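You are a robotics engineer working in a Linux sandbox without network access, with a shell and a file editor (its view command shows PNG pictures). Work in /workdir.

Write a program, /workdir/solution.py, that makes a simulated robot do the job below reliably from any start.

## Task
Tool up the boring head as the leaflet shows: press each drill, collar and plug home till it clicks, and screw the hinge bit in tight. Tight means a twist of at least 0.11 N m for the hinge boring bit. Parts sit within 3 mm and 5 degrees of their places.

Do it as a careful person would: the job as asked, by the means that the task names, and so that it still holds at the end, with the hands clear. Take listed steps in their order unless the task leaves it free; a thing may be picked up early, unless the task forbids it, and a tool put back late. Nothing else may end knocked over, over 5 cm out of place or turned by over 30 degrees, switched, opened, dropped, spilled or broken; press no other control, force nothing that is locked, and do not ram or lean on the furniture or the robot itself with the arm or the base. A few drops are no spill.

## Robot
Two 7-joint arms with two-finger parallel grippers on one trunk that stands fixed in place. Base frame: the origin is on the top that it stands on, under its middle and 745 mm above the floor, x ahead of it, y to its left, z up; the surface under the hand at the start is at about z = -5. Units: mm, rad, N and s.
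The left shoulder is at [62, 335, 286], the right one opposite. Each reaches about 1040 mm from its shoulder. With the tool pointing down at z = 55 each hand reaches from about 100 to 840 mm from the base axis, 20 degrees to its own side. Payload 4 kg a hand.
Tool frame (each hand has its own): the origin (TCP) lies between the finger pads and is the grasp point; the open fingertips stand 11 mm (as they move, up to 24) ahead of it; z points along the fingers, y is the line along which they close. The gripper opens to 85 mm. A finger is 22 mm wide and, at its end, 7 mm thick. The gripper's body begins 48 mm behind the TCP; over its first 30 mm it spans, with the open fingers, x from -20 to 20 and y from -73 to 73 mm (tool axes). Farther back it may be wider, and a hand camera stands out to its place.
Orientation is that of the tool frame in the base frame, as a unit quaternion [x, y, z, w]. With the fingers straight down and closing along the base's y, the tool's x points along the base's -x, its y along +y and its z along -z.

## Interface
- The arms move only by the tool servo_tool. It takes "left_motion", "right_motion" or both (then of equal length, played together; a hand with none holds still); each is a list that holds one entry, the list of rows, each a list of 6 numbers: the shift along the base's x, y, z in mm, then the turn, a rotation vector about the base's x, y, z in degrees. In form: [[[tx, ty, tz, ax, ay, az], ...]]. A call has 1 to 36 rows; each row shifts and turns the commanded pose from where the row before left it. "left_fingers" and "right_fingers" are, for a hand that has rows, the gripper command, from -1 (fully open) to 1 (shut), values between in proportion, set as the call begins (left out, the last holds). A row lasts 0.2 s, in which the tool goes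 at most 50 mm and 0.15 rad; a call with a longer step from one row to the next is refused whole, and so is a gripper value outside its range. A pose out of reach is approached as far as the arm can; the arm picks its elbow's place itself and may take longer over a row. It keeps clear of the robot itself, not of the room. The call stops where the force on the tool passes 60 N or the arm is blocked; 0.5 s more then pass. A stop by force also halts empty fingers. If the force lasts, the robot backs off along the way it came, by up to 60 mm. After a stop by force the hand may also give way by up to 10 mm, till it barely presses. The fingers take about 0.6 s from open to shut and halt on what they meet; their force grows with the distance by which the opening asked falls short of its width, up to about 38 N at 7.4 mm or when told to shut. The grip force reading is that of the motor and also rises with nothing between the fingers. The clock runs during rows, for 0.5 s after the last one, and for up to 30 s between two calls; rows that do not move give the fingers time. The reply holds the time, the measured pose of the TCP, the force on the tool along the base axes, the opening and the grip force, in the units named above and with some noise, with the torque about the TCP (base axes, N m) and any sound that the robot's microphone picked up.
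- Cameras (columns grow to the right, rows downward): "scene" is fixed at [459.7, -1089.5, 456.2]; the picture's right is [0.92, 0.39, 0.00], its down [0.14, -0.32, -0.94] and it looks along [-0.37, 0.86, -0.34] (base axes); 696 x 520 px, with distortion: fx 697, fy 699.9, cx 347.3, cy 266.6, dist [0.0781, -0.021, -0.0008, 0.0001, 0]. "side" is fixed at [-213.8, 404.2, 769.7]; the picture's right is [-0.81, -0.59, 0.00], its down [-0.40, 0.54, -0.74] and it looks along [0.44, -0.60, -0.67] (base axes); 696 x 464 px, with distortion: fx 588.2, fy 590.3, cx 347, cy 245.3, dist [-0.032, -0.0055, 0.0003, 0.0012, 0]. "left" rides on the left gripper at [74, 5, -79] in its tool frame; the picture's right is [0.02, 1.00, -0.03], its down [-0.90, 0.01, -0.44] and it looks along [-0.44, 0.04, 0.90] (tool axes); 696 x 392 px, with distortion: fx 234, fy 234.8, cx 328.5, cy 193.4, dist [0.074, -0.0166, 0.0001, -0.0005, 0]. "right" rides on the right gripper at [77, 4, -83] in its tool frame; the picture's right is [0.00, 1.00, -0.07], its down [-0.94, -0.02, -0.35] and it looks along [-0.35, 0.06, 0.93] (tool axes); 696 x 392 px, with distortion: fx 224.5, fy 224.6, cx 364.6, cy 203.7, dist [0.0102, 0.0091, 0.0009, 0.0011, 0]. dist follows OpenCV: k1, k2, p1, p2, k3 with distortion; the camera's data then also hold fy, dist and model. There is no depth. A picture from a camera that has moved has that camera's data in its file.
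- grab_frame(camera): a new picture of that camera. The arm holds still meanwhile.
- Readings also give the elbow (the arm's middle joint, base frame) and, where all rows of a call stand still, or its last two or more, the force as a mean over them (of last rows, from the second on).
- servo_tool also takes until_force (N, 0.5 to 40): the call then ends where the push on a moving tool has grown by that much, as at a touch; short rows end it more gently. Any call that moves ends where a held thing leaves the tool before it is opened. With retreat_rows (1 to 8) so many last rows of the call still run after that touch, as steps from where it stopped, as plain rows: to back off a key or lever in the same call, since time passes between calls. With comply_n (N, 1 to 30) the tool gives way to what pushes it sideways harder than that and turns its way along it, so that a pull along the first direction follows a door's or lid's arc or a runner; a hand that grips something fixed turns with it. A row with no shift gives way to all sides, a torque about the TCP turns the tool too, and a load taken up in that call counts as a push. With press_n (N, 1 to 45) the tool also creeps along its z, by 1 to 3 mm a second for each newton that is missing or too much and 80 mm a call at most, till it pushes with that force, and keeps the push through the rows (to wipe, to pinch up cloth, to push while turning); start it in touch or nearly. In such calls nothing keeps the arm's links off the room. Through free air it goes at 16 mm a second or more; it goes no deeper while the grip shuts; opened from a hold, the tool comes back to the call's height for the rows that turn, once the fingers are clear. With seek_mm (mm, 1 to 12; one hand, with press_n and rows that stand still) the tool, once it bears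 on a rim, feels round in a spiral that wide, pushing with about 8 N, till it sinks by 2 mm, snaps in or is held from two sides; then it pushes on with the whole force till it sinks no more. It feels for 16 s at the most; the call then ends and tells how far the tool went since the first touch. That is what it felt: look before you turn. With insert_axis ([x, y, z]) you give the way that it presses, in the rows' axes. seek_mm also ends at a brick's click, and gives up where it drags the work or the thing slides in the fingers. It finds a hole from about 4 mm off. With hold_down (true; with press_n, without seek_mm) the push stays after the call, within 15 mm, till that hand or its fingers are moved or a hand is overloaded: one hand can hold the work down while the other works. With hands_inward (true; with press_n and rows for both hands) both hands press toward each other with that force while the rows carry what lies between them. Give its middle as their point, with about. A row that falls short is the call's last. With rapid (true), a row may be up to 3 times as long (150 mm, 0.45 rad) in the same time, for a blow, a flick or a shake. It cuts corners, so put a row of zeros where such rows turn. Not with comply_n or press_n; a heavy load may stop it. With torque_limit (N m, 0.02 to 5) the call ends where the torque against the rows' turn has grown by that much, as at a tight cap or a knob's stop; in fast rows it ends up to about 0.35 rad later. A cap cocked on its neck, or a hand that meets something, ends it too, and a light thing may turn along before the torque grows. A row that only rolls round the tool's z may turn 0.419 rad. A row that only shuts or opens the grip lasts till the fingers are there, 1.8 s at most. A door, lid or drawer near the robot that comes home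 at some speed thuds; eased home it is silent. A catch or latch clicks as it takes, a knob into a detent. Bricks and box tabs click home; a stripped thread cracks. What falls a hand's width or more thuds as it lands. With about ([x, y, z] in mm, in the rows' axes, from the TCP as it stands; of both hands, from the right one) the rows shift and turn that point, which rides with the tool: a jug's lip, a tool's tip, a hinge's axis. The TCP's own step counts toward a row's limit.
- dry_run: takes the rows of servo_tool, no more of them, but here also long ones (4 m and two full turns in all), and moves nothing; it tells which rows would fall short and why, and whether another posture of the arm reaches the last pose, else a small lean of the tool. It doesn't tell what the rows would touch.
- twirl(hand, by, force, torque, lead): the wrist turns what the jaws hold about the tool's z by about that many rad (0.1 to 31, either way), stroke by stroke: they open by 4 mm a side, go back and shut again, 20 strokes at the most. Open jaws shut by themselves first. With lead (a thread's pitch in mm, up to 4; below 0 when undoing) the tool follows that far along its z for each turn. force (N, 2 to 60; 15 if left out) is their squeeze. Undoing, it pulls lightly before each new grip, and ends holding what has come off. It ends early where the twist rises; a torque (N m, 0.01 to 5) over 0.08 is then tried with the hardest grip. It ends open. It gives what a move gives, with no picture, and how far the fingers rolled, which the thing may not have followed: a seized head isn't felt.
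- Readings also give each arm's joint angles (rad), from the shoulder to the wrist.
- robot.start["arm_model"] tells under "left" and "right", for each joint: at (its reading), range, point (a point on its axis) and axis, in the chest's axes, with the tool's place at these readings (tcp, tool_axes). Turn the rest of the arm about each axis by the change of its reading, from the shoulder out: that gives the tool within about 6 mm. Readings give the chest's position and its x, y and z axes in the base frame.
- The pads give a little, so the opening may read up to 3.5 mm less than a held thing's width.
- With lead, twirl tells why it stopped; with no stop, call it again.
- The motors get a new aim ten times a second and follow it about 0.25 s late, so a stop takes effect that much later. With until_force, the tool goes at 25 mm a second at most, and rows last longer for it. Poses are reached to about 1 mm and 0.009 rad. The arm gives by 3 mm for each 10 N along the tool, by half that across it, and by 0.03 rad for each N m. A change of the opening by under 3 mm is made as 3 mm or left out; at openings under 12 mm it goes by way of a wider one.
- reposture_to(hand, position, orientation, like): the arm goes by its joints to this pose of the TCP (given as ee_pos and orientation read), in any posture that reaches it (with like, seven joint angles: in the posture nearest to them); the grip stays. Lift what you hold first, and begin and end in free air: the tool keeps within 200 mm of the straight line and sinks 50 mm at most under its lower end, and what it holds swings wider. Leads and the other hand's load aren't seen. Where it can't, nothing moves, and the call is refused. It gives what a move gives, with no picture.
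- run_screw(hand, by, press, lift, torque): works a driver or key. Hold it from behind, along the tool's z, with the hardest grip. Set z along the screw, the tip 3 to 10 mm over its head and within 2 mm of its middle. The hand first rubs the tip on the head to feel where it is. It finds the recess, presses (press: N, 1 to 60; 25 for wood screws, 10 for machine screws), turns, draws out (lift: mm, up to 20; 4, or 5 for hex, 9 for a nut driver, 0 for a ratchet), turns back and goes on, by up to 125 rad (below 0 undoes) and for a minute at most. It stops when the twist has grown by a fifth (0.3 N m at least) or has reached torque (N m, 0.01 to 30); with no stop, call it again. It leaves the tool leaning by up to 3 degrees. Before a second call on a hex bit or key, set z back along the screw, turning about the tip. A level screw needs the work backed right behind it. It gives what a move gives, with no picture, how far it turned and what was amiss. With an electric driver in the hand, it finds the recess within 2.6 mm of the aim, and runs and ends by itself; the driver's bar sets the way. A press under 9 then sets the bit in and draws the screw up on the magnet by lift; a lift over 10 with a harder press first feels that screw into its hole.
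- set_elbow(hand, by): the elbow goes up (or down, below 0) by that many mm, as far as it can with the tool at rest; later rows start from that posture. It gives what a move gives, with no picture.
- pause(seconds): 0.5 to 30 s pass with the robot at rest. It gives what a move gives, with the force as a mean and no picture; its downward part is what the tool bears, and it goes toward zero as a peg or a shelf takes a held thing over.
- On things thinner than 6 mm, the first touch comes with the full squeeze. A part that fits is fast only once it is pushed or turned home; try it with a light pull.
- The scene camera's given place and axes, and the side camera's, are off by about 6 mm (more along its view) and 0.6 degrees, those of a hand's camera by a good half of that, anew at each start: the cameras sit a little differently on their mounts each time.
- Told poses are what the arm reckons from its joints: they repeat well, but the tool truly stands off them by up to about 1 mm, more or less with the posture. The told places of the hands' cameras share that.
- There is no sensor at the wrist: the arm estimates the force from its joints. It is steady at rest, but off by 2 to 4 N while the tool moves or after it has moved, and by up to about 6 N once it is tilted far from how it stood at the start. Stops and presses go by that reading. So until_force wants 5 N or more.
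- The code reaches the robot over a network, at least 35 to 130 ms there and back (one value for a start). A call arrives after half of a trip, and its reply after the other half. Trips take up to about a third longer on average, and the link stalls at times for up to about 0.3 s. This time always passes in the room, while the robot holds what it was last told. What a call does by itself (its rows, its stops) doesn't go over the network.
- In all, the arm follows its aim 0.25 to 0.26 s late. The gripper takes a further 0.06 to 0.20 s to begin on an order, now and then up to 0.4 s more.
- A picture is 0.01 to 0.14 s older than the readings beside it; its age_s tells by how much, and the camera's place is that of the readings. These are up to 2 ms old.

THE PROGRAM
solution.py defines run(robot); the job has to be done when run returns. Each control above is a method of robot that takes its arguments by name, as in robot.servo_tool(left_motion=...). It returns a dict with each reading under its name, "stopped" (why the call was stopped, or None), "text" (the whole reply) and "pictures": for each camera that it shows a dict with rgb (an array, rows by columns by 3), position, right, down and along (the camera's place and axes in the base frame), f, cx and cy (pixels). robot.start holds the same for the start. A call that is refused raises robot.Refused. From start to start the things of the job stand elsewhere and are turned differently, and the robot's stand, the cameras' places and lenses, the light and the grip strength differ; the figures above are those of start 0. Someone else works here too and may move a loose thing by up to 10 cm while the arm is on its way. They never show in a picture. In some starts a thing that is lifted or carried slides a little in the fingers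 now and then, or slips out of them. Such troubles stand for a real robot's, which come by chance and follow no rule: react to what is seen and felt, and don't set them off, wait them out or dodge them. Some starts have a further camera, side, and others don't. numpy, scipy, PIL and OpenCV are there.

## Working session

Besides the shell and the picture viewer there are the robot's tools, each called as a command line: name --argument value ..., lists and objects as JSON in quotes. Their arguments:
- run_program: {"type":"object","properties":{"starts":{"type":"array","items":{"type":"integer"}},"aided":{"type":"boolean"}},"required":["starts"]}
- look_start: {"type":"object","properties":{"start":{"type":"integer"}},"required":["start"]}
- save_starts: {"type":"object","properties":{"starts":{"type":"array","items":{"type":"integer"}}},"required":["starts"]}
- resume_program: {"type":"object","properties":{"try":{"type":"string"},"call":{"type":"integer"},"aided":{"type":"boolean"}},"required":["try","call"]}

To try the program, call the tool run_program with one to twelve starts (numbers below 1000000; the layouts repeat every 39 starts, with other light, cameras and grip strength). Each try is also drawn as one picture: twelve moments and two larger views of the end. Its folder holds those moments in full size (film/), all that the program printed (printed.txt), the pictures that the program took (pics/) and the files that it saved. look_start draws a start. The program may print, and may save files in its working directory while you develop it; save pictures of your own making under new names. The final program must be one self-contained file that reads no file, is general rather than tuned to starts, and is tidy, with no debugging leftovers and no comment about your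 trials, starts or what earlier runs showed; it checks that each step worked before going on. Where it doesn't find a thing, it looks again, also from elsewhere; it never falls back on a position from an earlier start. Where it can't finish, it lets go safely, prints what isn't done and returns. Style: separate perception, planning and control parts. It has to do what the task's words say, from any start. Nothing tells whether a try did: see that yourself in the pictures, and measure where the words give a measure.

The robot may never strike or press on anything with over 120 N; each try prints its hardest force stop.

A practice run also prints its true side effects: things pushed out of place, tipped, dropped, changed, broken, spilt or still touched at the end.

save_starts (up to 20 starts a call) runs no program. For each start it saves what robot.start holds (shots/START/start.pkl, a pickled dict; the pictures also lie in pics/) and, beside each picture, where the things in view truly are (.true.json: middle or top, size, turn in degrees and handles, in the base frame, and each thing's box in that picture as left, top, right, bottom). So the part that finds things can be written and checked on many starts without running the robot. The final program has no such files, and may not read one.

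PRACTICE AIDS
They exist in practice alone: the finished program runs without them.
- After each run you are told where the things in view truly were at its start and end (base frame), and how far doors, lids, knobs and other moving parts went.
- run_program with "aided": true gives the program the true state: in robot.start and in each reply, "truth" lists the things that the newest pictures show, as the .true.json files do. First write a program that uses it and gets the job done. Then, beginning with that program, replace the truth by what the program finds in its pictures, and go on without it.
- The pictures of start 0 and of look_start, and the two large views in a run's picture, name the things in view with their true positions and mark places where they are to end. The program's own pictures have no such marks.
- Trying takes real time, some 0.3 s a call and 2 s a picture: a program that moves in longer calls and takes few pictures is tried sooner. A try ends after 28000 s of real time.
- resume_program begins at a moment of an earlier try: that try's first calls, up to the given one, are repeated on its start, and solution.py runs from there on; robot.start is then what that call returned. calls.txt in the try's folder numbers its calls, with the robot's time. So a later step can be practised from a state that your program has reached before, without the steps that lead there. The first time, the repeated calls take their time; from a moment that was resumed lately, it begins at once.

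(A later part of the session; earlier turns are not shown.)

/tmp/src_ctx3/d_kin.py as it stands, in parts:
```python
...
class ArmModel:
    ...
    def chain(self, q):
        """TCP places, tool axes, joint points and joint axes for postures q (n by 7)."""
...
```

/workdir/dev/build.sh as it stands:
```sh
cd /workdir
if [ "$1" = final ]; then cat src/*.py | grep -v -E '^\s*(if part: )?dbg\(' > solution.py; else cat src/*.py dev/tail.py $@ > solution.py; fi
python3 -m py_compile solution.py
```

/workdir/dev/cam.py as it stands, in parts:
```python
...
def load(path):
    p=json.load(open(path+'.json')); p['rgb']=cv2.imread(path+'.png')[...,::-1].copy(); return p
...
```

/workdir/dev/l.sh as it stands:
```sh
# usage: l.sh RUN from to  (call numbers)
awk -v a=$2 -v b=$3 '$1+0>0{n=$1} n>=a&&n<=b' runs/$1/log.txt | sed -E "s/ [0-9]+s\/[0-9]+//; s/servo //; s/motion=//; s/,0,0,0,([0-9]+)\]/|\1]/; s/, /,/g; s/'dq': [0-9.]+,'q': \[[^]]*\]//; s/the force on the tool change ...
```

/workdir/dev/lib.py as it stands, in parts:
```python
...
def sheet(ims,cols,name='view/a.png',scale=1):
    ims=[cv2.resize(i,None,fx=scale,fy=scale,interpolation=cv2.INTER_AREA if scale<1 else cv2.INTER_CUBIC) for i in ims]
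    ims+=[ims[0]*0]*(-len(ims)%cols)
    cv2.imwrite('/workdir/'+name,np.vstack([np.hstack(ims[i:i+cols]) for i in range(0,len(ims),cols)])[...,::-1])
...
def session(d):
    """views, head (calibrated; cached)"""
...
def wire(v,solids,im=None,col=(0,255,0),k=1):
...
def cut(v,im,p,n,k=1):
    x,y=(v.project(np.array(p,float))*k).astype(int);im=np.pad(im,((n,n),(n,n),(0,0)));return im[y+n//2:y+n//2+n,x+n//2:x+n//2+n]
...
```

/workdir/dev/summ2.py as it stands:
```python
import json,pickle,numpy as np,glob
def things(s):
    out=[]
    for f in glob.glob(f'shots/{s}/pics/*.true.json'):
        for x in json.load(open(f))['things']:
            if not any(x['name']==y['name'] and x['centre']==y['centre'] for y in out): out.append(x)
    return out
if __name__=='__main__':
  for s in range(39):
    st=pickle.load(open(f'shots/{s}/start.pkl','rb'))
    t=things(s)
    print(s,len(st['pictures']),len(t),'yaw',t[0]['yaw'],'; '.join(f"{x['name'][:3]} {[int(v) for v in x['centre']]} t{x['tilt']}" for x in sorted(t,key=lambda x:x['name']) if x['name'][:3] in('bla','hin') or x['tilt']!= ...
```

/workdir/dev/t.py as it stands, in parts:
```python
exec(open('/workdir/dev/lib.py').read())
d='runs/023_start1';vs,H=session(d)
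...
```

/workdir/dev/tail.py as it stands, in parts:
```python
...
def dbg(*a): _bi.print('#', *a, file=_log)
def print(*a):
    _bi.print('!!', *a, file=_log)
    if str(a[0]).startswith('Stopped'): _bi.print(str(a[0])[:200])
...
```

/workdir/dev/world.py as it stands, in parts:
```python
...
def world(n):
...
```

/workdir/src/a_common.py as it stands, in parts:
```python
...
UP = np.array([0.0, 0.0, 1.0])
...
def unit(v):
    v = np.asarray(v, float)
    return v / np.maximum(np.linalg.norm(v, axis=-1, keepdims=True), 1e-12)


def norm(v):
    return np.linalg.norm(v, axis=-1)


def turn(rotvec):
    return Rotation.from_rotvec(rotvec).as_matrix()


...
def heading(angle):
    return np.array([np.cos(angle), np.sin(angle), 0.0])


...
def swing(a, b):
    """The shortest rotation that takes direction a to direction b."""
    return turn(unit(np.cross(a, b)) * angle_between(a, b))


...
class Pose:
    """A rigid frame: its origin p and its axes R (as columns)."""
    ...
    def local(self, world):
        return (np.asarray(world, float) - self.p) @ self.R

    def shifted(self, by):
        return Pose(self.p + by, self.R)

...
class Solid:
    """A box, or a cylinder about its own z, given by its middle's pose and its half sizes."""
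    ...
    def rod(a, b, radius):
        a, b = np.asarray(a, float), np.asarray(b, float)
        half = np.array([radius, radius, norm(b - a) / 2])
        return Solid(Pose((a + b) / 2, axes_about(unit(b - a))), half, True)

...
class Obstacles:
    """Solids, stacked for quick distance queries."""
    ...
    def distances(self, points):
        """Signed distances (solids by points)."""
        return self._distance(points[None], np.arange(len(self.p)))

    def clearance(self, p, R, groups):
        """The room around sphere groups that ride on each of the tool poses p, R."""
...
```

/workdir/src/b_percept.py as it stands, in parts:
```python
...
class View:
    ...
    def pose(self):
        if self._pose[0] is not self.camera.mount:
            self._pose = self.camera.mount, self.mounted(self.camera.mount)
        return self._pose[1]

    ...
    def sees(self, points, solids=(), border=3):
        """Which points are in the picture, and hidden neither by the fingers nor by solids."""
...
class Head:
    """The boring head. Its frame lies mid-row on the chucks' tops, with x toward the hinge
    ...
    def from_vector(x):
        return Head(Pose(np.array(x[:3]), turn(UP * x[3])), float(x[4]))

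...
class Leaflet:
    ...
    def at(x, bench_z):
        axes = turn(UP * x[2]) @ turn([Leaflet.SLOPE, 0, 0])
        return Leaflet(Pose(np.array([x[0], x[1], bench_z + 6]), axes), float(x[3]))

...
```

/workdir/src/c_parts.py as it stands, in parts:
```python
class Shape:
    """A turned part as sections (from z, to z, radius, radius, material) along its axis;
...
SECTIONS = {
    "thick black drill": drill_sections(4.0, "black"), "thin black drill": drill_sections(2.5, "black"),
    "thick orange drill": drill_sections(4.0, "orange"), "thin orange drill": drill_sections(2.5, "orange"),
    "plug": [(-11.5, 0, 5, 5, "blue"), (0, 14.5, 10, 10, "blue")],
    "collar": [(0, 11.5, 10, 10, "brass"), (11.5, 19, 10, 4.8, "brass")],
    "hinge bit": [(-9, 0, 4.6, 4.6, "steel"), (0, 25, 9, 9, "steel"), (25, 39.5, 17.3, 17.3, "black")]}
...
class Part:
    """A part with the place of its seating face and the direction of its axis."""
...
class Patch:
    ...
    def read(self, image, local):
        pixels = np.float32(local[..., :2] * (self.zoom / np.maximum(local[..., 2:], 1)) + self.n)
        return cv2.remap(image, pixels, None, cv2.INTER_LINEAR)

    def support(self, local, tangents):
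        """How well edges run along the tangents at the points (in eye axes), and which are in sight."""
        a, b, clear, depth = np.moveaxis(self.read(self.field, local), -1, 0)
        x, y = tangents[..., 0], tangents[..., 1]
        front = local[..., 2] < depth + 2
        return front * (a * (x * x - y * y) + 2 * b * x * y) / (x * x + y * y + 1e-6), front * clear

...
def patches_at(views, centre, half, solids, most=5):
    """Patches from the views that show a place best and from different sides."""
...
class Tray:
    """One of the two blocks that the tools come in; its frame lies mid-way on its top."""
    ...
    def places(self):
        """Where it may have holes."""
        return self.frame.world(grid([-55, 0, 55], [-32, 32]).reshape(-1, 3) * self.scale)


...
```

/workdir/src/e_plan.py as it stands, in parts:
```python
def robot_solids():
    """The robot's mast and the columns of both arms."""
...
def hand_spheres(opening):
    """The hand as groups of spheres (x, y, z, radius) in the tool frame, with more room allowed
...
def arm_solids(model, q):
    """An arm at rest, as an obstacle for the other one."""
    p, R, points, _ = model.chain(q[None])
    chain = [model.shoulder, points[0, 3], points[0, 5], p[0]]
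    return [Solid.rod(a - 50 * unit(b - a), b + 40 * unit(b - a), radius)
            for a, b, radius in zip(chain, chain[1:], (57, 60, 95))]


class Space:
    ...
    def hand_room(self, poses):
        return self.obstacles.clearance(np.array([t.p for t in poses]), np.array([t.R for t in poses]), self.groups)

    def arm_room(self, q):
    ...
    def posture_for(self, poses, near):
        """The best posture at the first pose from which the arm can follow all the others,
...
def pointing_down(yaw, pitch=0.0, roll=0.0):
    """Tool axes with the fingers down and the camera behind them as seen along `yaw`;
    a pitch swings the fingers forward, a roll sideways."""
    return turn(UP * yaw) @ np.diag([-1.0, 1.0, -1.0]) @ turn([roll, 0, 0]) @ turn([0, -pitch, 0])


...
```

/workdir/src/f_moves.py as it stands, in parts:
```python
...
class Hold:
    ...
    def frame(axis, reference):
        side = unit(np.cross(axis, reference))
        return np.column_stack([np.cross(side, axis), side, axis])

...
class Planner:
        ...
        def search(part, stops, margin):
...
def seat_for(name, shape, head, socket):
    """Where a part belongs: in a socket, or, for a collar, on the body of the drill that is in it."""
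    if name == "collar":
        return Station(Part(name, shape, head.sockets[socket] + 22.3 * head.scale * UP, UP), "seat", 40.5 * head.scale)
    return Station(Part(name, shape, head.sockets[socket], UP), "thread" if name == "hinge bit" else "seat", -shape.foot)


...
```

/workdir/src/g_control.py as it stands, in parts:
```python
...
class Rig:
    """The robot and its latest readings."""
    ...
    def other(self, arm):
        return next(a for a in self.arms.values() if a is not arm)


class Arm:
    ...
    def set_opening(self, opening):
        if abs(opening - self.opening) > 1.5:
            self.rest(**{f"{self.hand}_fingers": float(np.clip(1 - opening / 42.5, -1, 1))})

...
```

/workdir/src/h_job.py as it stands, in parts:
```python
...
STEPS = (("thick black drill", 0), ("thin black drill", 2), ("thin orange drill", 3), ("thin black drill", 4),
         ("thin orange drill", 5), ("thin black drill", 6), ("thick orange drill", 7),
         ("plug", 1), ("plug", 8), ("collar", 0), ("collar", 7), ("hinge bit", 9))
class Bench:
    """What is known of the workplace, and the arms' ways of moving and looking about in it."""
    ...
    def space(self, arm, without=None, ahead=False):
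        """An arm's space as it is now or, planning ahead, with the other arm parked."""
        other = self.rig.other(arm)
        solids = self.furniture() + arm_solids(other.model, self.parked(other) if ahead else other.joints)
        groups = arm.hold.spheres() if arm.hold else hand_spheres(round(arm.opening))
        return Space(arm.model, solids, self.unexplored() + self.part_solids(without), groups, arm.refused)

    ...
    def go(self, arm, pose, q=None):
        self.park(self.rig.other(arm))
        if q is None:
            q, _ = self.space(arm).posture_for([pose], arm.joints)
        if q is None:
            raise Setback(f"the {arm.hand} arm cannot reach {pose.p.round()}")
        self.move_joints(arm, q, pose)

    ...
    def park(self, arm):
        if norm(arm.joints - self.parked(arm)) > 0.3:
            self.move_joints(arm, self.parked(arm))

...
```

```bash
cd /workdir; grep -n "# touch" runs/027_start176/log.txt | head -1; n=$(grep -n "# touch" runs/027_start176/log.txt | head -1 | cut -d: -f1); sed -n "$((n-9)),$((n+3))p" runs/027_start176/log.txt | cut -c1-330; cat src/d_kin.py
```

```text
629:# touch 124.58942183178915
510 947s/766 servo l motion=[0,0,-22,0,0,0,6] until_f=8 -> [237.7, 56.7, 60.7] F [-0.7, 0.9, 0.4] T 0.12 o 48.0 
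511 949s/767 servo l motion=[0,0,0,0,0,0,1] fingers=1.0 -> [237.8, 56.6, 60.9] F [-0.5, 1.3, 0.2] T 0.08 o 31.2 
512 951s/768 servo l motion=[0,0,22,0,0,0,6] until_f=40 -> [237.8, 56.6, 83.0] F [-0.7, 2.1, -0.8] T 0.11 o 31.2 
513 952s/769 servo l motion=[0.5,0.2,26,0,0,0,3] -> [238.0, 56.7, 109.0] F [-2.4, 1.0, -1.3] T 0.25 o 31.2 
514 955s/771 repos l  -> [312.2, -106.1, 155.8] F [-0.7, 0.5, -1.3] T 0.14 o 31.2 {'dq': 0.01, 'q': [1.05, 0.58, 0.2, 1.61, -0.37, 0.96, -1.65]}
515 957s/773 repos l  -> [304.7, -254.8, 220.6] F [-0.2, 1.7, -2.2] T 0.07 o 31.2 {'dq': 0.03, 'q': [1.26, 0.76, 0.37, 1.05, -0.44, 1.28, -2.22]}
516 960s/775 repos l  -> [191.3, -359.9, 277.4] F [-0.8, 0.8, -2.0] T 0.12 o 31.2 {'dq': 0.03, 'q': [1.49, 0.95, 0.56, 0.5, -0.52, 1.59, -2.78]}
517 962s/776 servo l motion=[0,0,-139.6,0,0,0,29] until_f=8 -> [190.7, -359.8, 246.7] F [-1.9, 1.5, -1.6] T 0.17 o 31.2 {'left hand out of reach, approached as far as the arm can': 'row 7 (row 7: the arm would meet the other arm; short by 4.0 mm and 0.0 rad)'}
518 965s/778 servo l motion=[0,0,-16.4,0,0,0,12] until_f=6 -> [190.8, -359.8, 246.4] F [-1.9, 1.5, -1.6] T 0.17 o 31.2 
# touch 124.58942183178915
519 968s/780 servo l motion=[0,0,156,0,0,0,21] -> [190.8, -358.2, 331.6] F [0.2, 1.5, -1.3] T 0.04 o 31.2 {'left hand out of reach, approached as far as the arm can': 'row 12 (row 12: joint 4 at its end (1 is at the shoulder); short by 9.0 mm and 0.0 rad)'}
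!! the hinge bit did not go in
520 LOOK left view 72
# ======================================================================================
# Planning
# ======================================================================================

def fingertip_reach(opening):
    """How far the fingertips stand ahead of the TCP at this opening."""
    link = 57.15
    return 24.3 - link + np.sqrt(link ** 2 - (opening / 2 - 5.5) ** 2)


def zyz_angles(R):
    """Both sets of z-y-z Euler angles of a stack of rotations."""
    first = np.stack([np.arctan2(R[:, 1, 2], R[:, 0, 2]), np.arccos(np.clip(R[:, 2, 2], -1, 1)),
                      np.arctan2(R[:, 2, 1], -R[:, 2, 0])], axis=1)
    return first, first * [1, -1, 1] + [np.pi, 0, np.pi]


class ArmModel:
    """Forward and inverse kinematics of one arm, for stacks of postures."""
    LIMIT_MARGIN = 0.05

    def __init__(self, start, hand):
        told = start["arm_model"][hand]
        chest = Pose(np.array(start["chest position"]), np.array(start["chest axes"]).T)
        self.low, self.high = np.array(told["range"]).T
        self.points = chest.world(told["point"])
        self.axes = unit(np.array(told["axis"]) @ chest.R.T)
        tool_axes = Rotation.from_matrix(chest.R @ np.array(told["tool_axes"]).T).as_matrix()
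        self.tool = Pose(chest.world(told["tcp"]), tool_axes)
        p, R, points, axes = self.chain(-np.array([told["at"]]))
        self.tool, self.points, self.axes = Pose(p[0], R[0]), points[0], axes[0]
        self.signs = np.sign(self.axes.sum(axis=1))
        self.shoulder = np.append(self.points[0, :2], self.points[1, 2])
        self.upper, self.fore, self.hand = np.diff([*self.points[1::2, 2], self.tool.p[2]])

    def chain(self, q):
        """TCP places, tool axes, joint points and joint axes for postures q (n by 7)."""
        R = np.tile(np.eye(3), (len(q), 1, 1))
        t = np.zeros((len(q), 3))
        points, axes = [], []
        for point, axis, angle in zip(self.points, self.axes, q.T):
            points.append(R @ point + t)
            axes.append(R @ axis)
            R = R @ turn(angle[:, None] * axis)
            t = points[-1] - R @ point
        return R @ self.tool.p + t, R @ self.tool.R, np.stack(points, 1), np.stack(axes, 1)

    def pose(self, q):
        p, R, _, _ = self.chain(q[None])
        return Pose(p[0], R[0])

    def slack(self, q):
        """The distance of each posture from its nearest joint limit."""
        return np.minimum(q - self.low, self.high - q).min(axis=-1)

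    def converge(self, q, goal, rounds=6):
        """Brings postures to a pose by least motion; tells which got there within the limits."""
        for _ in range(rounds + 1):
            p, R, points, axes = self.chain(q)
            error = np.hstack([(goal.p - p) / 300, rotvec_of(goal.R @ R.transpose(0, 2, 1))])
            if np.abs(error).max() < 2e-4:
                break
            J = np.concatenate([np.cross(axes, p[:, None] - points) / 300, axes], axis=2)
            gram = J.transpose(0, 2, 1) @ J + 1e-4 * np.eye(6)
            q = q + np.clip((J @ np.linalg.solve(gram, error[..., None]))[..., 0], -0.3, 0.3)
        return q, (norm(error) < 2e-3) & (self.slack(q) > self.LIMIT_MARGIN)

    def _to_wrist(self, goal):
        """The line from the shoulder to the wrist, and the cosine of the elbow's bend."""
        line = goal.p - self.hand * goal.R[:, 2] - self.shoulder
        return line, (line @ line - self.upper ** 2 - self.fore ** 2) / (2 * self.upper * self.fore)

    def in_range(self, goal):
        return np.cos(self.high[3]) - 0.02 < self._to_wrist(goal)[1] < np.cos(0.3)

    def postures(self, goal):
        """Postures that reach a pose, spread over the elbow's circle and both flips."""
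        if not self.in_range(goal):
            return np.zeros((0, 7))
        line, bend = self._to_wrist(goal)
        span, along = norm(line), unit(line)
        foot = (span ** 2 + self.upper ** 2 - self.fore ** 2) / (2 * span)
        side = unit(np.cross(UP, along))
        swivel = np.radians(np.arange(-90, 91, 15))[:, None]
        outward = np.cos(swivel) * np.cross(along, side) + np.sin(swivel) * side
        elbow = foot * along + np.sqrt(self.upper ** 2 - foot ** 2) * outward
        hinge = unit(np.cross(elbow, line - elbow))
        upper = np.stack([np.cross(hinge, unit(elbow)), hinge, unit(elbow)], axis=2)
        fore = upper @ turn([0, np.arccos(bend), 0])
        wrist = fore.transpose(0, 2, 1) @ goal.R @ self.tool.R.T
        middle = np.full((len(elbow), 1), np.arccos(bend))
        q = np.vstack([np.hstack([a, middle, b])
                       for a in zyz_angles(upper) for b in zyz_angles(wrist)])
        q = (q * self.signs + np.pi) % (2 * np.pi) - np.pi
        q = q[self.slack(q) > 0]
        if not len(q):
            return q
        q, good = self.converge(q, goal)
        return q[good]
```

```bash
cd /workdir; for d in runs/0*_start20 runs/026_start118 runs/026_start142 runs/026_start117 runs/026_start154 runs/027_start180 runs/0[12][137]_start29; do [ -f $d/log.txt ] && echo $d $(grep "MOVE hinge.*thread" $d/log.txt | tail -1 | cut -c18-) $(grep -m1 "# stroke" $d/log.txt) $(grep -B4 "# touch" $d/log.txt | grep repos | tail -1 | sed 's/.*q.: //'); done; grep -h "would meet" runs/*/log.txt | sed 's/.*would meet/would meet/' | cut -c1-40 | sed 's/;.*//' | sort | uniq -c | sort -rn | head; grep -c "would meet" runs/02[1-7]*/log.txt | grep -v ":0"; grep -h REFUSED runs/02[67]*/log.txt | sed 's/.*refused: //' | cut -c1-90 | sort | uniq -c |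 sort -rn | head -5
```

```text
runs/021_start20
runs/026_start118 right thread firm [-0.47 0. -0.88] 12.5 # stroke 2.09 0.04 2.1 [-0.63, 0.29, -0.92, 2.34, 0.41, 1.14, 0.06]}
runs/026_start142 right thread firm [-0.34 0. -0.94] 11.5 # stroke 1.7 -0.02 1.7 [-1.34, 0.25, -1.21, 2.34, 0.4, 1.09, 0.11]}
runs/026_start117 left thread firm [-0.17 0. -0.98] 9.1 # stroke 1.57 0.07 1.6 [1.6, 1.0, 1.07, 0.54, -0.91, 1.66, -2.88]}
runs/026_start154 right thread firm [ 0.34 0. -0.94] 9.1 # stroke 2.09 0.0 2.1 [-1.16, 0.66, -1.65, 2.35, 0.66, 1.35, 2.8]}
runs/027_start180 left thread firm [ 0. 0. -1.] 5.1 # stroke 3.14 0.06 3.1 [1.28, 1.12, -0.27, 0.44, 0.25, 1.59, -0.41]}
     23 would meet the other arm
      3 would meet the robot's body
runs/025_start4/log.txt:3
runs/027_start176/log.txt:23
     17 it found no way there; nothing moved
```

```bash
cd /workdir; ls runs/027_start176/film; python3 - <<'E'
import cv2,glob,numpy as np
fs=sorted(glob.glob('/workdir/runs/027_start176/film/*'))
ims=[cv2.imread(f) for f in fs[6:12]]
ims=[cv2.resize(i,(400,300)) for i in ims]
cv2.imwrite('/workdir/view/a.png',np.vstack([np.hstack(ims[:3]),np.hstack(ims[3:6])]))
E
```

```text
00_0s.png
01_50s.png
02_108s.png
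03_195s.png
04_310s.png
05_476s.png
06_736s.png
07_908s.png
08_1119s.png
09_1378s.png
10_1784s.png
11_2117s.png
```

View /workdir/view/a.png

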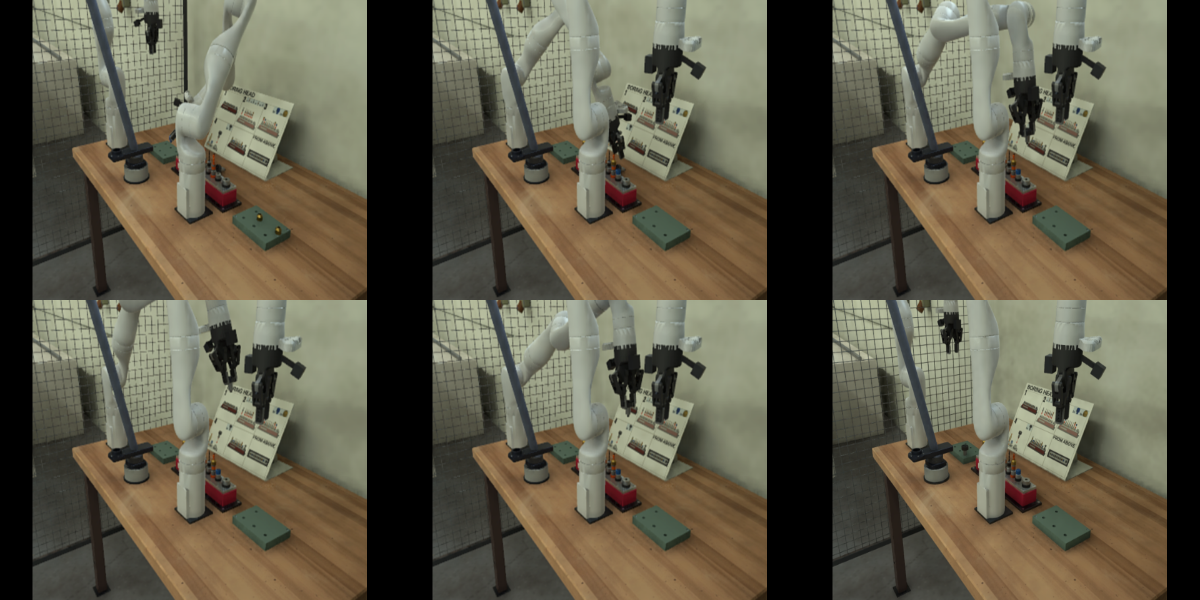

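```bash
cd /workdir; grep -H "out of reach" runs/0{17,2[1-7]}_*/log.txt | grep -v 027_start176 | sed 's/runs\///; s/\/log.txt//; s/ [0-9]*s\/[0-9]* / /; s/ F \[.*arm can.: / /' | cut -c1-210 | head -14; cat > dev/x_probe.py <<'E'

def _run(robot):
    rig = Rig(robot); L, R = rig.arms['left'], rig.arms['right']
    def probe(tag):
        out = []
        for dyaw in (0, -45, -90, -135, -180, 45):
            rows = [[45, 25, 0, 0, 0, 0], [0, 0, 0, 0, 0, dyaw]]
            for dz in (0, -40, -80, -120):
                rr = rows + [[0, 0, dz, 0, 0, 0]] + [[-4, 0, 0, 0, 0, 0]] * 30
                r = robot.dry_run(left_motion=[rr])
                import re
                m = re.search(r'row (\d+): ([^;]*)', r['text'])
                if not m: out.append((dyaw, dz, None)); continue
                k = int(m[1]); pose = Pose(L.pose.p + [45 - 4 * (k - 3.5), 25, dz], turn(np.radians(dyaw) * UP) @ L.pose.R)
                out.append((dyaw, dz, k, m[2], pose.p, pose.R, R.joints))
        _pickle.dump(out, open(tag + '.pkl', 'wb'))
    _pickle.dump((L.pose.p, L.pose.R, R.joints), open('at.pkl', 'wb'))
    probe('p0')
E
sh dev/build.sh dev/x_probe.py; sed -n 514,519p runs/027_start176/calls.txt | cut -c1-120
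```

```text
025_start4:3114 servo r motion=[0,0,-83,0,0,0,5] -> [17.3, 71.9, 60.0] "row 4 (row 4: the arm would meet the robot's body; short by 9.0 mm and 0.0 rad)", 'stops so far': 1}
025_start4:3119 servo r motion=[0,0,22,0,0,0,6] until_f=40 -> [16.3, 71.5, 40.9] "row 3 (row 3: the arm would meet the robot's body; short by 4.0 mm and 0.0 rad)", 'stops so far': 1, 'slid': ([-3, 0, 9], 1)}
025_start4:3120 servo r motion=[0.4,-0,86,-0,0.2,0.7,5] -> [16.7, 71.4, 41.4] "row 1 (row 1: the arm would meet the robot's body; short by 22.0 mm and 0.0 rad)", 'stops so far': 1, 'slid': ([-3, 0, 10], 1)}
514 954.8 s reposture_to
515 957.2 s reposture_to
516 959.7 s reposture_to
517 961.7 s servo_tool
518 964.8 s servo_tool
519 968.0 s servo_tool
```

resume_program --try "027_start176" --call 516

```text
start 176: the program ran to its end; ended at 963 s after 24 calls; force stops 0; side effects: head hinge bit is still touched; picture: runs/028_start176/film.png
truly, at the start (base frame, mm): thin black drill middle [162.0, -541.0, 39.0], turned -91.0 degrees; thin orange drill middle [177.0, 57.0, 39.0], turned -91.0 degrees; thin black drill middle [239.0, 158.0, 39.0], turned -91.0 degrees; thin orange drill middle [223.0, -492.0, 39.0], turned -91.0 degrees; thin black drill middle [179.0, 160.0, 39.0], turned -91.0 degrees; thick black drill middle [237.0, 107.0, 39.0], turned -91.0 degrees; thick orange drill middle [161.0, -593.0, 39.0], turned -91.0 degrees; countersink collar middle [201.0, -609.0, 27.0], turned -179.0 degrees; countersink collar middle [200.0, -529.0, 27.0], turned -81.0 degrees; blanking plug middle [158.0, 213.0, 4.0], turned -52.0 degrees; blanking plug middle [167.0, -424.0, 3.0], turned -38.0 degrees; hinge boring bit middle [323.0, -176.0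, 7.0], turned -9.0 degrees; boring head leaflet middle [511.0, -134.0, 122.0], turned -88.0 degrees
truly, at the end (base frame, mm): thin black drill middle [195.0, -195.0, 100.0], turned 103.0 degrees; thin orange drill middle [196.0, -165.0, 100.0], turned -166.0 degrees; thin black drill middle [194.0, -254.0, 100.0], turned -166.0 degrees; thin orange drill middle [195.0, -224.0, 100.0], turned -16.0 degrees; thin black drill middle [197.0, -135.0, 100.0], turned -76.0 degrees; thick black drill middle [198.0, -75.0, 100.0], turned -152.0 degrees; thick orange drill middle [193.0, -284.0, 100.0], turned 14.0 degrees; countersink collar middle [193.0, -284.0, 110.0], turned -127.0 degrees; countersink collar middle [198.0, -75.0, 110.0], turned -41.0 degrees; blanking plug middle [198.0, -105.0, 82.0], turned 135.0 degrees; blanking plug middle [193.0, -314.0, 82.0], turned -60.0 degrees; hinge boring bit middle [191.0, -362.0, 250.0], turned 104.0 degrees; boring head leaflet middle [511.0, -134.0, 122.0], turned -88.0 degrees
```

```bash
cd /workdir; export OMP_NUM_THREADS=1 OPENBLAS_NUM_THREADS=1; cat > /tmp/h.py <<'E'
__name__='x'
exec(open('/workdir/dev/world.py').read())
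b=world(20);M=b.rig.arms['right'].model
out=pickle.load(open('runs/028_start176/p0.pkl','rb'));p,R,q=pickle.load(open('runs/028_start176/at.pkl','rb'))
out.append(('stop',0,0,'would meet the other',np.array([190.7,-359.8,246.7]),R,q))
_,_,pts,ax=M.chain(q[None]);print(M.shoulder,ax[0,1],R[:,0])
S=arm_solids(M,q)+robot_solids()[-1:];G=np.vstack(hand_spheres(31))
for o in out:
    if o[2] is None: continue
    P=Pose(o[4],o[5]);W=P.world(G[:,:3]);d=Obstacles(S).distances(W)-G[:,3];s,g=np.unravel_index(d.argmin(),d.shape)
    print(o[:3],o[3][-14:],round(d.min()),'solid',s,G[g].round(),(W[g]-M.shoulder).round())
E
timeout 500 python3 /tmp/h.py
```

```text
[  60.  -329.9  285.7] [0.98 0.17 0.  ] [ 0.03  0.98 -0.17]
(0, 0, 19)  the other arm -9 solid 0 [  0. -60. -74.   9.] [55.  9. 64.]
(0, -40, 15)  the other arm 5 solid 0 [-12. -60. -74.   9.] [70. -3. 27.]
(0, -80, 15)  the other arm 4 solid 0 [-12. -60. -74.   9.] [ 70.  -3. -13.]
(0, -120, 17)  the other arm -3 solid 0 [-12. -60. -74.   9.] [ 62.  -3. -53.]
(-45, 0, 23)  the other arm 1 solid 0 [-12. -45. -36.   9.] [63. 24. 29.]
(-45, -40, 23)  the other arm 1 solid 0 [-12. -45. -36.   9.] [ 63.  24. -11.]
(-45, -80, 23)  the other arm -1 solid 0 [-46. -10. -95.  17.] [ 71. -18.  13.]
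(-45, -120, 23)  the other arm -3 solid 0 [-46. -10. -95.  17.] [ 71. -18. -27.]
(-90, 0, 2)  the shoulder) 83 solid 0 [-46. -10. -95.  17.] [154.   6.  93.]
(-90, -40, 2)  the shoulder) 81 solid 0 [-46. -10. -95.  17.] [154.   6.  53.]
(-90, -80, 2)  the shoulder) 80 solid 0 [-46. -10. -95.  17.] [154.   6.  13.]
(-90, -120, 2)  the shoulder) 79 solid 0 [-46.  10. -95.  17.] [153. -14. -27.]
(-135, 0, 2)  the shoulder) 84 solid 0 [-46.  10. -95.  17.] [155.   9.  93.]
(-135, -40, 2)  the shoulder) 82 solid 0 [-12.  50. -49.   9.] [143. -37.   2.]
(-135, -80, 2)  the shoulder) 80 solid 0 [-12.  55. -61.   9.] [141. -42. -26.]
(-135, -120, 2)  the shoulder) 79 solid 0 [-12.  60. -74.   9.] [139. -47. -54.]
(-180, 0, 2)  the shoulder) 59 solid 0 [-12.  60. -74.   9.] [122.  -5.  66.]
(-180, -40, 2)  the shoulder) 57 solid 0 [-12.  60. -74.   9.] [122.  -5.  26.]
(-180, -80, 2)  the shoulder) 56 solid 0 [-12.  60. -74.   9.] [122.  -5. -14.]
(-180, -120, 2)  the shoulder) 55 solid 0 [-12.  60. -74.   9.] [122.  -5. -54.]
(45, 0, 2)  the shoulder) 27 solid 0 [  58.  -32. -149.   24.] [102.  33. 128.]
(45, -40, 2)  the shoulder) 26 solid 0 [  58.  -32. -149.   24.] [102.  33.  88.]
(45, -80, 2)  the shoulder) 26 solid 0 [  58.  -32. -149.   24.] [102.  33.  48.]
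(45, -120, 2)  the shoulder) 26 solid 0 [  58.  -32. -149.   24.] [102.  33.   8.]
('stop', 0, 0) meet the other 7 solid 0 [ 12. -60. -74.   9.] [71. -4. 32.]
```

```bash
cd /workdir; export OMP_NUM_THREADS=1 OPENBLAS_NUM_THREADS=1; grep -n -E "^(#|!!)|thud|left the tool" runs/027_start177/log.txt | awk '/MOVE plug/{on=1} on' | cut -c1-150 | grep -v "again" | tail -32; cat > /tmp/h.py <<'E'
exec(open('/workdir/dev/lib.py').read())
ims=[]
for d,c,n in (('runs/027_start177',[88,-280,0],60),('runs/027_start159',[48,-34,7],20)):
    vs,H=session(d);c=np.array(c,float)
    idx=[i for i in range(len(vs)-n,len(vs)) if vs[i].sees(c[None],robot_solids())[0]]
    idx=sorted(idx,key=lambda i:norm(vs[i].pose.p-c));print([(i,round(norm(vs[i].pose.p-c))) for i in idx])
    ims+=[cut(vs[i],wire(vs[i],robot_solids(),k=2),c,280,2) for i in idx[::2][:4]]
sheet(ims,4)
E
timeout 500 python3 /tmp/h.py
```

```text
414:# MOVE plug left flat square [ 1.  0. -0.] 5.3
438:# PUT False [0.22 0.15 0.  ]
442:# MOVE plug left flat square [ 0.8  0.  -0.6] 4.1
462:# PUT False [ 0.47 -0.11 -0.13]
466:# MOVE plug left seat firm [ 0.  0. -1.] 3.0
491:# PUT True [0.09 0.31 0.04]
496:# in place plug 0.58 True 0.2
497:# MOVE plug left flat square [ 1.  0. -0.] 5.8
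521:# PUT False [ 0.01 -0.24 -1.67]
525:# MOVE plug right flat square [-0.62  0.   -0.79] 5.5
546:446 761s/672 repos r  -> [217.9, -305.2, 195.6] F [2.6, -0.9, 2.6] T -0.01 o 0.0 {'stopped': 'the held thing left the tool; the commanded pose is 
547:!! the right arm stopped on its way: stopped (right hand): the held thing left the tool; the commanded pose is now the measured one
559:# candidate plug 0.25 [  92.7  -276.71   -0.08] [-0.99  0.16  0.  ]
560:# candidate plug 0.25 [  94.02 -276.48   -0.08] [-0.99  0.16  0.  ]
582:# missing ['plug']
598:# candidate plug 0.17 [  81.61 -277.21   -0.08] [0.93 0.37 0.  ]
621:# missing ['plug']
656:# missing ['plug']
683:# missing ['plug']
745:# missing ['plug']
746:!! Stopped: the plug was not found. Not done: plug at socket 9, collar at socket 1, collar at socket 8, hinge bit at socket 10
748:# END
[]
[(74, 171), (81, 171), (73, 171), (80, 171), (79, 171), (75, 171), (68, 172), (87, 177), (86, 179), (85, 180), (69, 214), (83, 262), (77, 262), (70, 262), (84, 262), (82, 262), (78, 263), (72, 263), (71, 263), (76, 263)]
```

View /workdir/view/a.png

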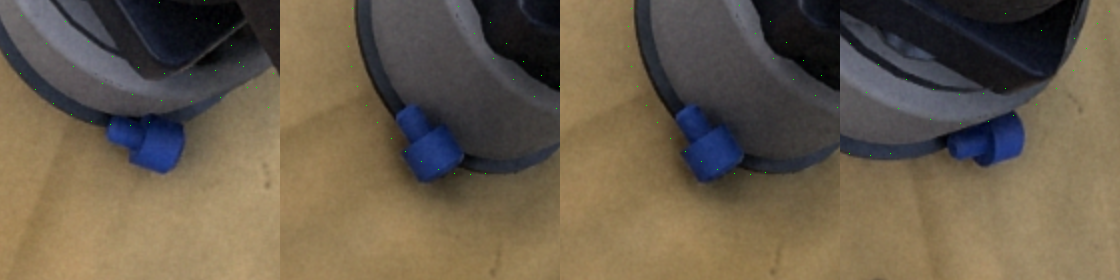

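```bash
cd /workdir; export OMP_NUM_THREADS=1 OPENBLAS_NUM_THREADS=1; cat > /tmp/h.py <<'E'
exec(open('/workdir/dev/lib.py').read())
ims=[]
for d,c,n in (('runs/027_start177',[88,-280,0],60),):
    vs,H=session(d);c=np.array(c,float);print(H.bench_z)
    idx=[i for i in range(len(vs)-n,len(vs)) if vs[i].sees(c[None]+[0,0,9],robot_solids())[0]]
    idx=sorted(idx,key=lambda i:norm(vs[i].pose.p-c));print([(i,round(norm(vs[i].pose.p-c))) for i in idx][:8])
    ims+=[cut(vs[i],wire(vs[i],robot_solids(),k=2),c,280,2) for i in idx[:8]]
sheet(ims,4)
E
timeout 500 python3 /tmp/h.py
```

```text
-9.65887589924857
[(72, 171), (80, 171), (74, 172), (73, 173), (79, 174), (91, 180), (61, 192), (60, 200)]
```

View /workdir/view/a.png

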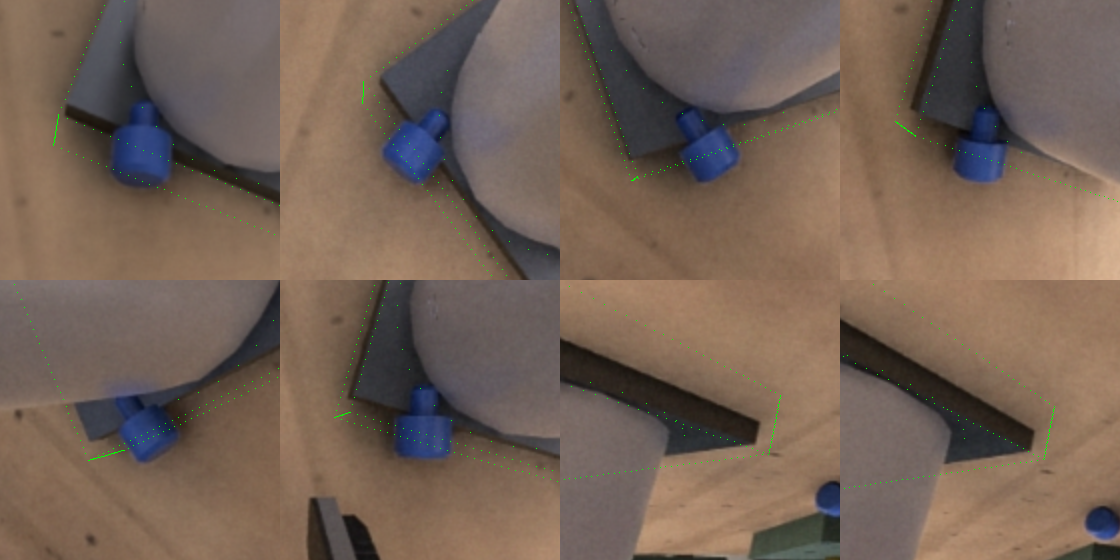

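```bash
cd /workdir; export OMP_NUM_THREADS=1 OPENBLAS_NUM_THREADS=1; cat > /tmp/h.py <<'E'
exec(open('/workdir/dev/lib.py').read())
def sup(P,pts,tan):
    f,s=np.sum([p.support(p.eye.local(pts)[None],(tan@p.eye.R)[None]) for p in P],axis=(0,2,3));return f/(s+5)
def sil(P,c,r,z0,z1):
    f=s=0
    for p in P:
        d=(p.eye.p-c)*[1,1,0];a=np.arccos(r/norm(d));zs=np.linspace(z0,z1,15)
        pts=np.vstack([c+r*(turn(UP*k*a)@unit(d))+zs[:,None]*UP for k in(-1,1)])
        x,y=p.support(p.eye.local(pts)[None],(np.tile(UP,(30,1))@p.eye.R)[None]);f+=x.sum();s+=y.sum()
    return f/(s+5)
for d in ('runs/027_start177','runs/027_start159','runs/025_start26'):
    vs,H=session(d);print(d,round(H.bench_z,1));vs=vs[:130]
    col=[Solid.rod([60,-330,-20],[60,-330,330],45)]
    P=patches_at(vs,np.array([100,-290,5.]),70,col,8);t=np.arange(25,47,2.)
    res=[]
    for h in np.arange(44,58,.5):
        for z in np.arange(-14,8,.5):
            pts=np.array([[60+h,-330+u,z] for u in t]+[[60+u,-330+h,z] for u in t]);tan=np.array([[0,1,0]]*len(t)+[[1,0,0]]*len(t),float)
            res.append((round(sup(P,pts,tan),2),h,z))
    print(' plate',np.array(sorted(res)[::-1][:4]).tolist())
    P=patches_at(vs,np.array([60,-330,40.]),110,[],12)
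    for z0,z1 in((5,35),(60,100)): print(' col',z0,np.array(sorted([(round(sil(P,np.array([60,-330,0.]),r,z0,z1),2),r) for r in np.arange(38,56,.5)])[::-1][:3]).tolist())
    P=patches_at(vs,np.array([0,0,30.]),90,[],12)
    for z0,z1 in((5,20),(25,45),(55,80)): print(' mast',z0,np.array(sorted([(round(sil(P,np.zeros(3),r,z0,z1),2),r) for r in np.arange(25,56,.5)])[::-1][:3]).tolist())
E
timeout 550 python3 /tmp/h.py
```

```text
runs/027_start177 -9.7
 plate [[0.42, 54.5, 0.0], [0.41, 55.0, 0.0], [0.4, 55.0, 0.5], [0.4, 54.5, -0.5]]
 col 5 [[0.58, 46.0], [0.54, 46.5], [0.44, 45.5]]
 col 60 [[0.6, 46.0], [0.54, 46.5], [0.47, 45.5]]
 mast 5 [[0.48, 54.5], [0.47, 54.0], [0.44, 55.0]]
 mast 25 [[0.48, 50.0], [0.45, 50.5], [0.45, 49.5]]
 mast 55 [[0.3, 31.5], [0.26, 32.0], [0.25, 31.0]]
runs/027_start159 -3.1
 plate [[0.53, 49.0, -2.0], [0.53, 49.0, -2.5], [0.53, 48.5, -2.5], [0.53, 48.5, -3.0]]
 col 5 [[0.45, 46.0], [0.44, 46.5], [0.42, 45.5]]
 col 60 [[0.65, 46.0], [0.62, 46.5], [0.6, 45.5]]
 mast 5 [[0.39, 54.0], [0.38, 50.0], [0.37, 53.5]]
 mast 25 [[0.51, 50.0], [0.46, 50.5], [0.46, 49.5]]
 mast 55 [[0.13, 31.5], [0.12, 32.0], [0.11, 31.0]]
runs/025_start26 -6.9
 plate [[0.45, 49.5, -4.5], [0.45, 49.0, -5.0], [0.45, 49.0, -5.5], [0.44, 49.5, -4.0]]
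 col 5 [[0.43, 46.5], [0.42, 46.0], [0.35, 47.0]]
 col 60 [[0.41, 46.5], [0.38, 46.0], [0.37, 45.5]]
 mast 5 [[0.35, 49.5], [0.32, 50.0], [0.32, 49.0]]
 mast 25 [[0.42, 50.0], [0.42, 49.5], [0.35, 49.0]]
 mast 55 [[0.22, 31.0], [0.2, 31.5], [0.19, 30.5]]
```

```bash
cd /workdir; grep "^# head" runs/027_start159/log.txt; tail -2 runs/027_start159/calls.txt; cat > dev/x_probe.py <<'E'

def _run(robot):
    import re
    b = Bench(Rig(robot)); H = b.head = Head.from_vector([318.33, -178.45, 86, -1.04, 0.97]); sc = H.scale
    b.shapes = {k: Shape(x, sc) for k, x in SECTIONS.items()}
    b.trays = [Tray(Pose(H.frame.world([u, 5, -66 * sc]), H.frame.R), sc * 1.1) for u in (-327, 323)]; b.holes = [b.trays[0].places[0]]
    b.fitted = [seat_for(n, b.shapes[n], H, s).part for n, s in STEPS[:7]]
    b.loose = [Part('hinge bit', b.shapes['hinge bit'], np.array(p, float), UP) for p in ([48, -34, -20], [216, 233, 0], [605, -407, 0], [499, -441, 10], [457, -416, 10])]
    rng = np.random.default_rng(0); out = []
    for hand, c, n in (('right', [0, 0, 0], 14), ('left', [0, 0, 0], 14), ('left', [60, -330, 0], 12)):
        arm = b.rig.arms[hand]; b.park(b.rig.other(arm)); arm.set_opening(0); sp = b.space(arm); k = 0
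        for _ in range(6000):
            if k == n: break
            d = heading(rng.uniform(0, 6.3))
            pose = Pose(c + d * rng.uniform(80, 110) + UP * rng.uniform(25, 45), swing(UP, UP + d * rng.uniform(0, 1.2)) @ pointing_down(rng.uniform(0, 6.3)))
            line = [pose.shifted(-d * s) for s in (0, 12, 24, 36)]
            rs = Obstacles(robot_solids()).clearance(np.array([p.p for p in line]), np.array([p.R for p in line]), sp.groups)
            if sp.hand_room([pose])[0] < 6 or rs[0] < 15 or rs[-1] > -6: continue
            q, e = sp.posture_for(line, arm.joints)
            if q is None or sp.arm_room(q[None])[0] < 20: continue
            try: b.go(arm, pose, q)
            except Setback as s: print(s); continue
            k += 1
            r = robot.dry_run(**{hand + '_motion': [[[*(-d), 0, 0, 0]] * 36]})
            m = re.search(r'row (\d+): ([^;]*); short by ([0-9.]+)', r['text'])
            if m: out.append((hand, c, m[2], arm.pose.p - d * (int(m[1]) - float(m[3])), arm.pose.R))
            else: out.append((hand, c, 'none', arm.pose.p - d * 36, arm.pose.R))
    _pickle.dump(out, open('p1.pkl', 'wb'))
E
sh dev/build.sh dev/x_probe.py
```

```text
# head [ 318.39 -178.15   85.79   -1.04    0.97] 0.061763718294841397
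425 723.4 s reposture_to
426 725.4 s reposture_to
```

resume_program --try "027_start159" --call 426

```text
start 159: the program ran to its end; ended at 1297 s after 240 calls; force stops 0; side effects: none; picture: runs/029_start159/film.png
truly, at the start (base frame, mm): thin black drill middle [459.0, -470.0, 43.0], turned -60.0 degrees; thin orange drill middle [104.0, 136.0, 43.0], turned -60.0 degrees; thin black drill middle [486.0, -516.0, 43.0], turned -60.0 degrees; thin orange drill middle [184.0, 122.0, 43.0], turned -60.0 degrees; thin black drill middle [157.0, 45.0, 43.0], turned -60.0 degrees; thick black drill middle [157.0, 167.0, 43.0], turned -60.0 degrees; thick orange drill middle [486.0, -393.0, 43.0], turned -60.0 degrees; countersink collar middle [499.0, -441.0, 32.0], turned 100.0 degrees; countersink collar middle [457.0, -416.0, 32.0], turned 104.0 degrees; blanking plug middle [127.0, 2.0, 7.0], turned 128.0 degrees; blanking plug middle [605.0, -407.0, 7.0], turned 10.0 degrees; hinge boring bit middle [216.0, 233.0, 10.0], turned -32.0 degrees; boring head leaflet middle [502.0, 59.0, 137.0], turned -47.0 degrees
truly, at the end (base frame, mm): thin black drill middle [306.0, -157.0, 107.0], turned -92.0 degrees; thin orange drill middle [321.0, -184.0, 107.0], turned -74.0 degrees; thin black drill middle [337.0, -210.0, 107.0], turned -45.0 degrees; thin orange drill middle [290.0, -130.0, 107.0], turned -44.0 degrees; thin black drill middle [274.0, -104.0, 107.0], turned -75.0 degrees; thick black drill middle [243.0, -50.0, 107.0], turned -45.0 degrees; thick orange drill middle [352.0, -237.0, 107.0], turned -15.0 degrees; countersink collar middle [499.0, -441.0, 32.0], turned 100.0 degrees; countersink collar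 middle [457.0, -416.0, 32.0], turned 104.0 degrees; blanking plug middle [48.0, -34.0, 7.0], turned -55.0 degrees; blanking plug middle [605.0, -407.0, 7.0], turned 10.0 degrees; hinge boring bit middle [216.0, 233.0, 10.0], turned -32.0 degrees
```

```bash
cd /workdir; export OMP_NUM_THREADS=1 OPENBLAS_NUM_THREADS=1; cat > /tmp/h.py <<'E'
exec(open('/workdir/dev/lib.py').read())
out=pickle.load(open('runs/029_start159/p1.pkl','rb'))
S=robot_solids();G=np.vstack(hand_spheres(0));rows=[]
for hand,c,why,p,R in out:
    P=Pose(p,R);W=P.world(G[:,:3]);d=Obstacles(S).distances(W)-G[:,3];s,g=np.unravel_index(d.argmin(),d.shape)
    rows.append((int(s),round(d.min()),hand[0],why[-9:],G[g,:3].astype(int).tolist(),int(W[g,2])))
print('; '.join(' '.join(map(str,r)).replace(', ',',') for r in sorted(rows)))
E
timeout 500 python3 /tmp/h.py
```

```text
0 -21 r none [-11,7,24] 28; 0 -20 r none [-11,-7,24] 19; 0 -19 r none [4,-9,14] 33; 0 -18 r none [-4,9,14] 29; 0 -16 l none [11,-7,24] 23; 0 -15 l none [11,7,24] 30; 0 -14 l none [-11,7,24] 33; 0 -13 l none [-11,7,24] 25; 0 -13 r none [-11,-7,24] 14; 0 -12 l none [-11,7,24] 26; 0 -12 l none [11,-7,24] 27; 0 -12 r none [11,7,24] 26; 0 -12 r none [11,7,24] 32; 0 -11 r none [-11,7,24] 20; 0 -10 l none [11,-7,24] 26; 0 -10 l none [11,0,24] 23; 0 -9 r none [11,7,24] 31; 0 -8 l none [11,7,24] 25; 0 -7 l none [-11,-7,24] 23; 0 -7 l none [-11,-7,24] 33; 0 -7 r none [-11,-7,24] 19; 0 -7 r none [-11,7,24] 27; 1 -7 r none [0,42,-44] 91; 2 -14 l none [12,10,-50] 89; 2 -12 l none [-12,42,-44] 90; 2 -8 r none [12,-51,-55] 97; 2 -7 l none [12,33,-33] 84; 3 -8 r none [0,-42,-44] 86; 9 -21 l none [-12,-60,-66] 121; 9 -19 l none [0,7,24] 28; 9 -18 l none [-46,10,-95] 141; 9 -18 l none [-12,60,-66] 123; 9 -18 l none [-11,7,24] 27; 9 -17 l none [-46,-10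,-95] 142; 9 -16 l none [-11,-7,24] 21; 9 -14 l none [-11,-7,24] 21; 9 -13 l none [0,7,24] 27; 9 -12 l none [-11,0,24] 30; 9 -9 l none [11,0,24] 34; 9 -7 l none [0,7,24] 22
```

```bash
cd /workdir; python3 - <<'E'
f='dev/x_probe.py';s=open(f).read()
s=s.replace("            if m: out","            dbg(hand, c, r['text'][:160].replace('\\n', ' | '))\n            if m: out").replace("14), ('left', [0, 0, 0], 14), ('left', [60, -330, 0], 12)","4), ('left', [60, -330, 0], 4)")
open(f,'w').write(s)
E
sh dev/build.sh dev/x_probe.py; sh dev/l.sh 025_start4 3108 3122 260 | grep -v LOOK | cut -c1-260 | head -12
```

```text
3108 r [0,0,0|1] -> [1.8,118.6,86.0] F [1.6,-0.3,-0.7] o 0.0 {stops so far: 1}
# candidate hinge bit 0.44 [13.11 82.71  5.38] [ 0.11 -0.95  0.31] [ 0.03 -0.56]
# found hinge bit 0.44 [13.11 82.71  5.38] [ 0.11 -0.95  0.31]
# missing []
# MOVE hinge bit right flat square [ 1.  0. -0.] 6.4
3110 repos r  -> [16.7,71.2,133.9] F [-0.3,0.9,-1.0] o 0.0 {stops so far: 1,}
3111 r [0,0,0|1] fingers=-0.19 -> [16.8,71.2,133.8] F [0.1,0.9,-1.2] o 50.4 {stops so far: 1}
3112 r [0,0,0|2] -> [16.8,71.2,133.8] F [0.1,0.8,-1.3] o 50.4 {stops so far: 1}
# again hinge bit 0.46 [0.17 0.07 0.  ] 1.8
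3114 r [0,0,-83|5] -> [17.3,71.9,60.0] F [2.2,0.0,-0.1] o 50.4 {right hand out of reach,approached as far as the arm can: "row 4 (row 4: the arm would meet the robots body; short by 9.0 mm and 0.0 rad)",stops so far: 1}
# again hinge bit 0.43 [-0.24  0.09  0.  ] 0.7
3116 r [-0.4,0,-3,0,-0.2,-0.7,2] -> [16.5,71.8,57.6] F [1.1,0.2,-0.3] o 50.4 {stops so far: 1}
```

resume_program --try "027_start159" --call 426

```text
start 159: the program ran to its end; ended at 862 s after 55 calls; force stops 0; side effects: none; picture: runs/030_start159/film.png
truly, at the start (base frame, mm): thin black drill middle [459.0, -470.0, 43.0], turned -60.0 degrees; thin orange drill middle [104.0, 136.0, 43.0], turned -60.0 degrees; thin black drill middle [486.0, -516.0, 43.0], turned -60.0 degrees; thin orange drill middle [184.0, 122.0, 43.0], turned -60.0 degrees; thin black drill middle [157.0, 45.0, 43.0], turned -60.0 degrees; thick black drill middle [157.0, 167.0, 43.0], turned -60.0 degrees; thick orange drill middle [486.0, -393.0, 43.0], turned -60.0 degrees; countersink collar middle [499.0, -441.0, 32.0], turned 100.0 degrees; countersink collar middle [457.0, -416.0, 32.0], turned 104.0 degrees; blanking plug middle [127.0, 2.0, 7.0], turned 128.0 degrees; blanking plug middle [605.0, -407.0, 7.0], turned 10.0 degrees; hinge boring bit middle [216.0, 233.0, 10.0], turned -32.0 degrees; boring head leaflet middle [502.0, 59.0, 137.0], turned -47.0 degrees
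truly, at the end (base frame, mm): thin black drill middle [306.0, -157.0, 107.0], turned -92.0 degrees; thin orange drill middle [321.0, -184.0, 107.0], turned -74.0 degrees; thin black drill middle [337.0, -210.0, 107.0], turned -45.0 degrees; thin orange drill middle [290.0, -130.0, 107.0], turned -44.0 degrees; thin black drill middle [274.0, -104.0, 107.0], turned -75.0 degrees; thick black drill middle [243.0, -50.0, 107.0], turned -45.0 degrees; thick orange drill middle [352.0, -237.0, 107.0], turned -15.0 degrees; countersink collar middle [499.0, -441.0, 32.0], turned 100.0 degrees; countersink collar middle [457.0, -416.0, 32.0], turned 104.0 degrees; blanking plug middle [48.0, -34.0, 7.0], turned -55.0 degrees; blanking plug middle [605.0, -407.0, 7.0], turned 10.0 degrees; hinge boring bit middle [216.0, 233.0, 10.0], turned -32.0 degrees
```

```bash
cd /workdir; grep "^#" runs/030_start159/log.txt | cut -c1-200
```

```text
# right [0, 0, 0] every row is in reach
# right [0, 0, 0] every row is in reach
# right [0, 0, 0] every row is in reach
# right [0, 0, 0] every row is in reach
# left [60, -330, 0] every row is in reach
# left [60, -330, 0] every row is in reach
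# left [60, -330, 0] every row is in reach
# left [60, -330, 0] every row is in reach
# END
```

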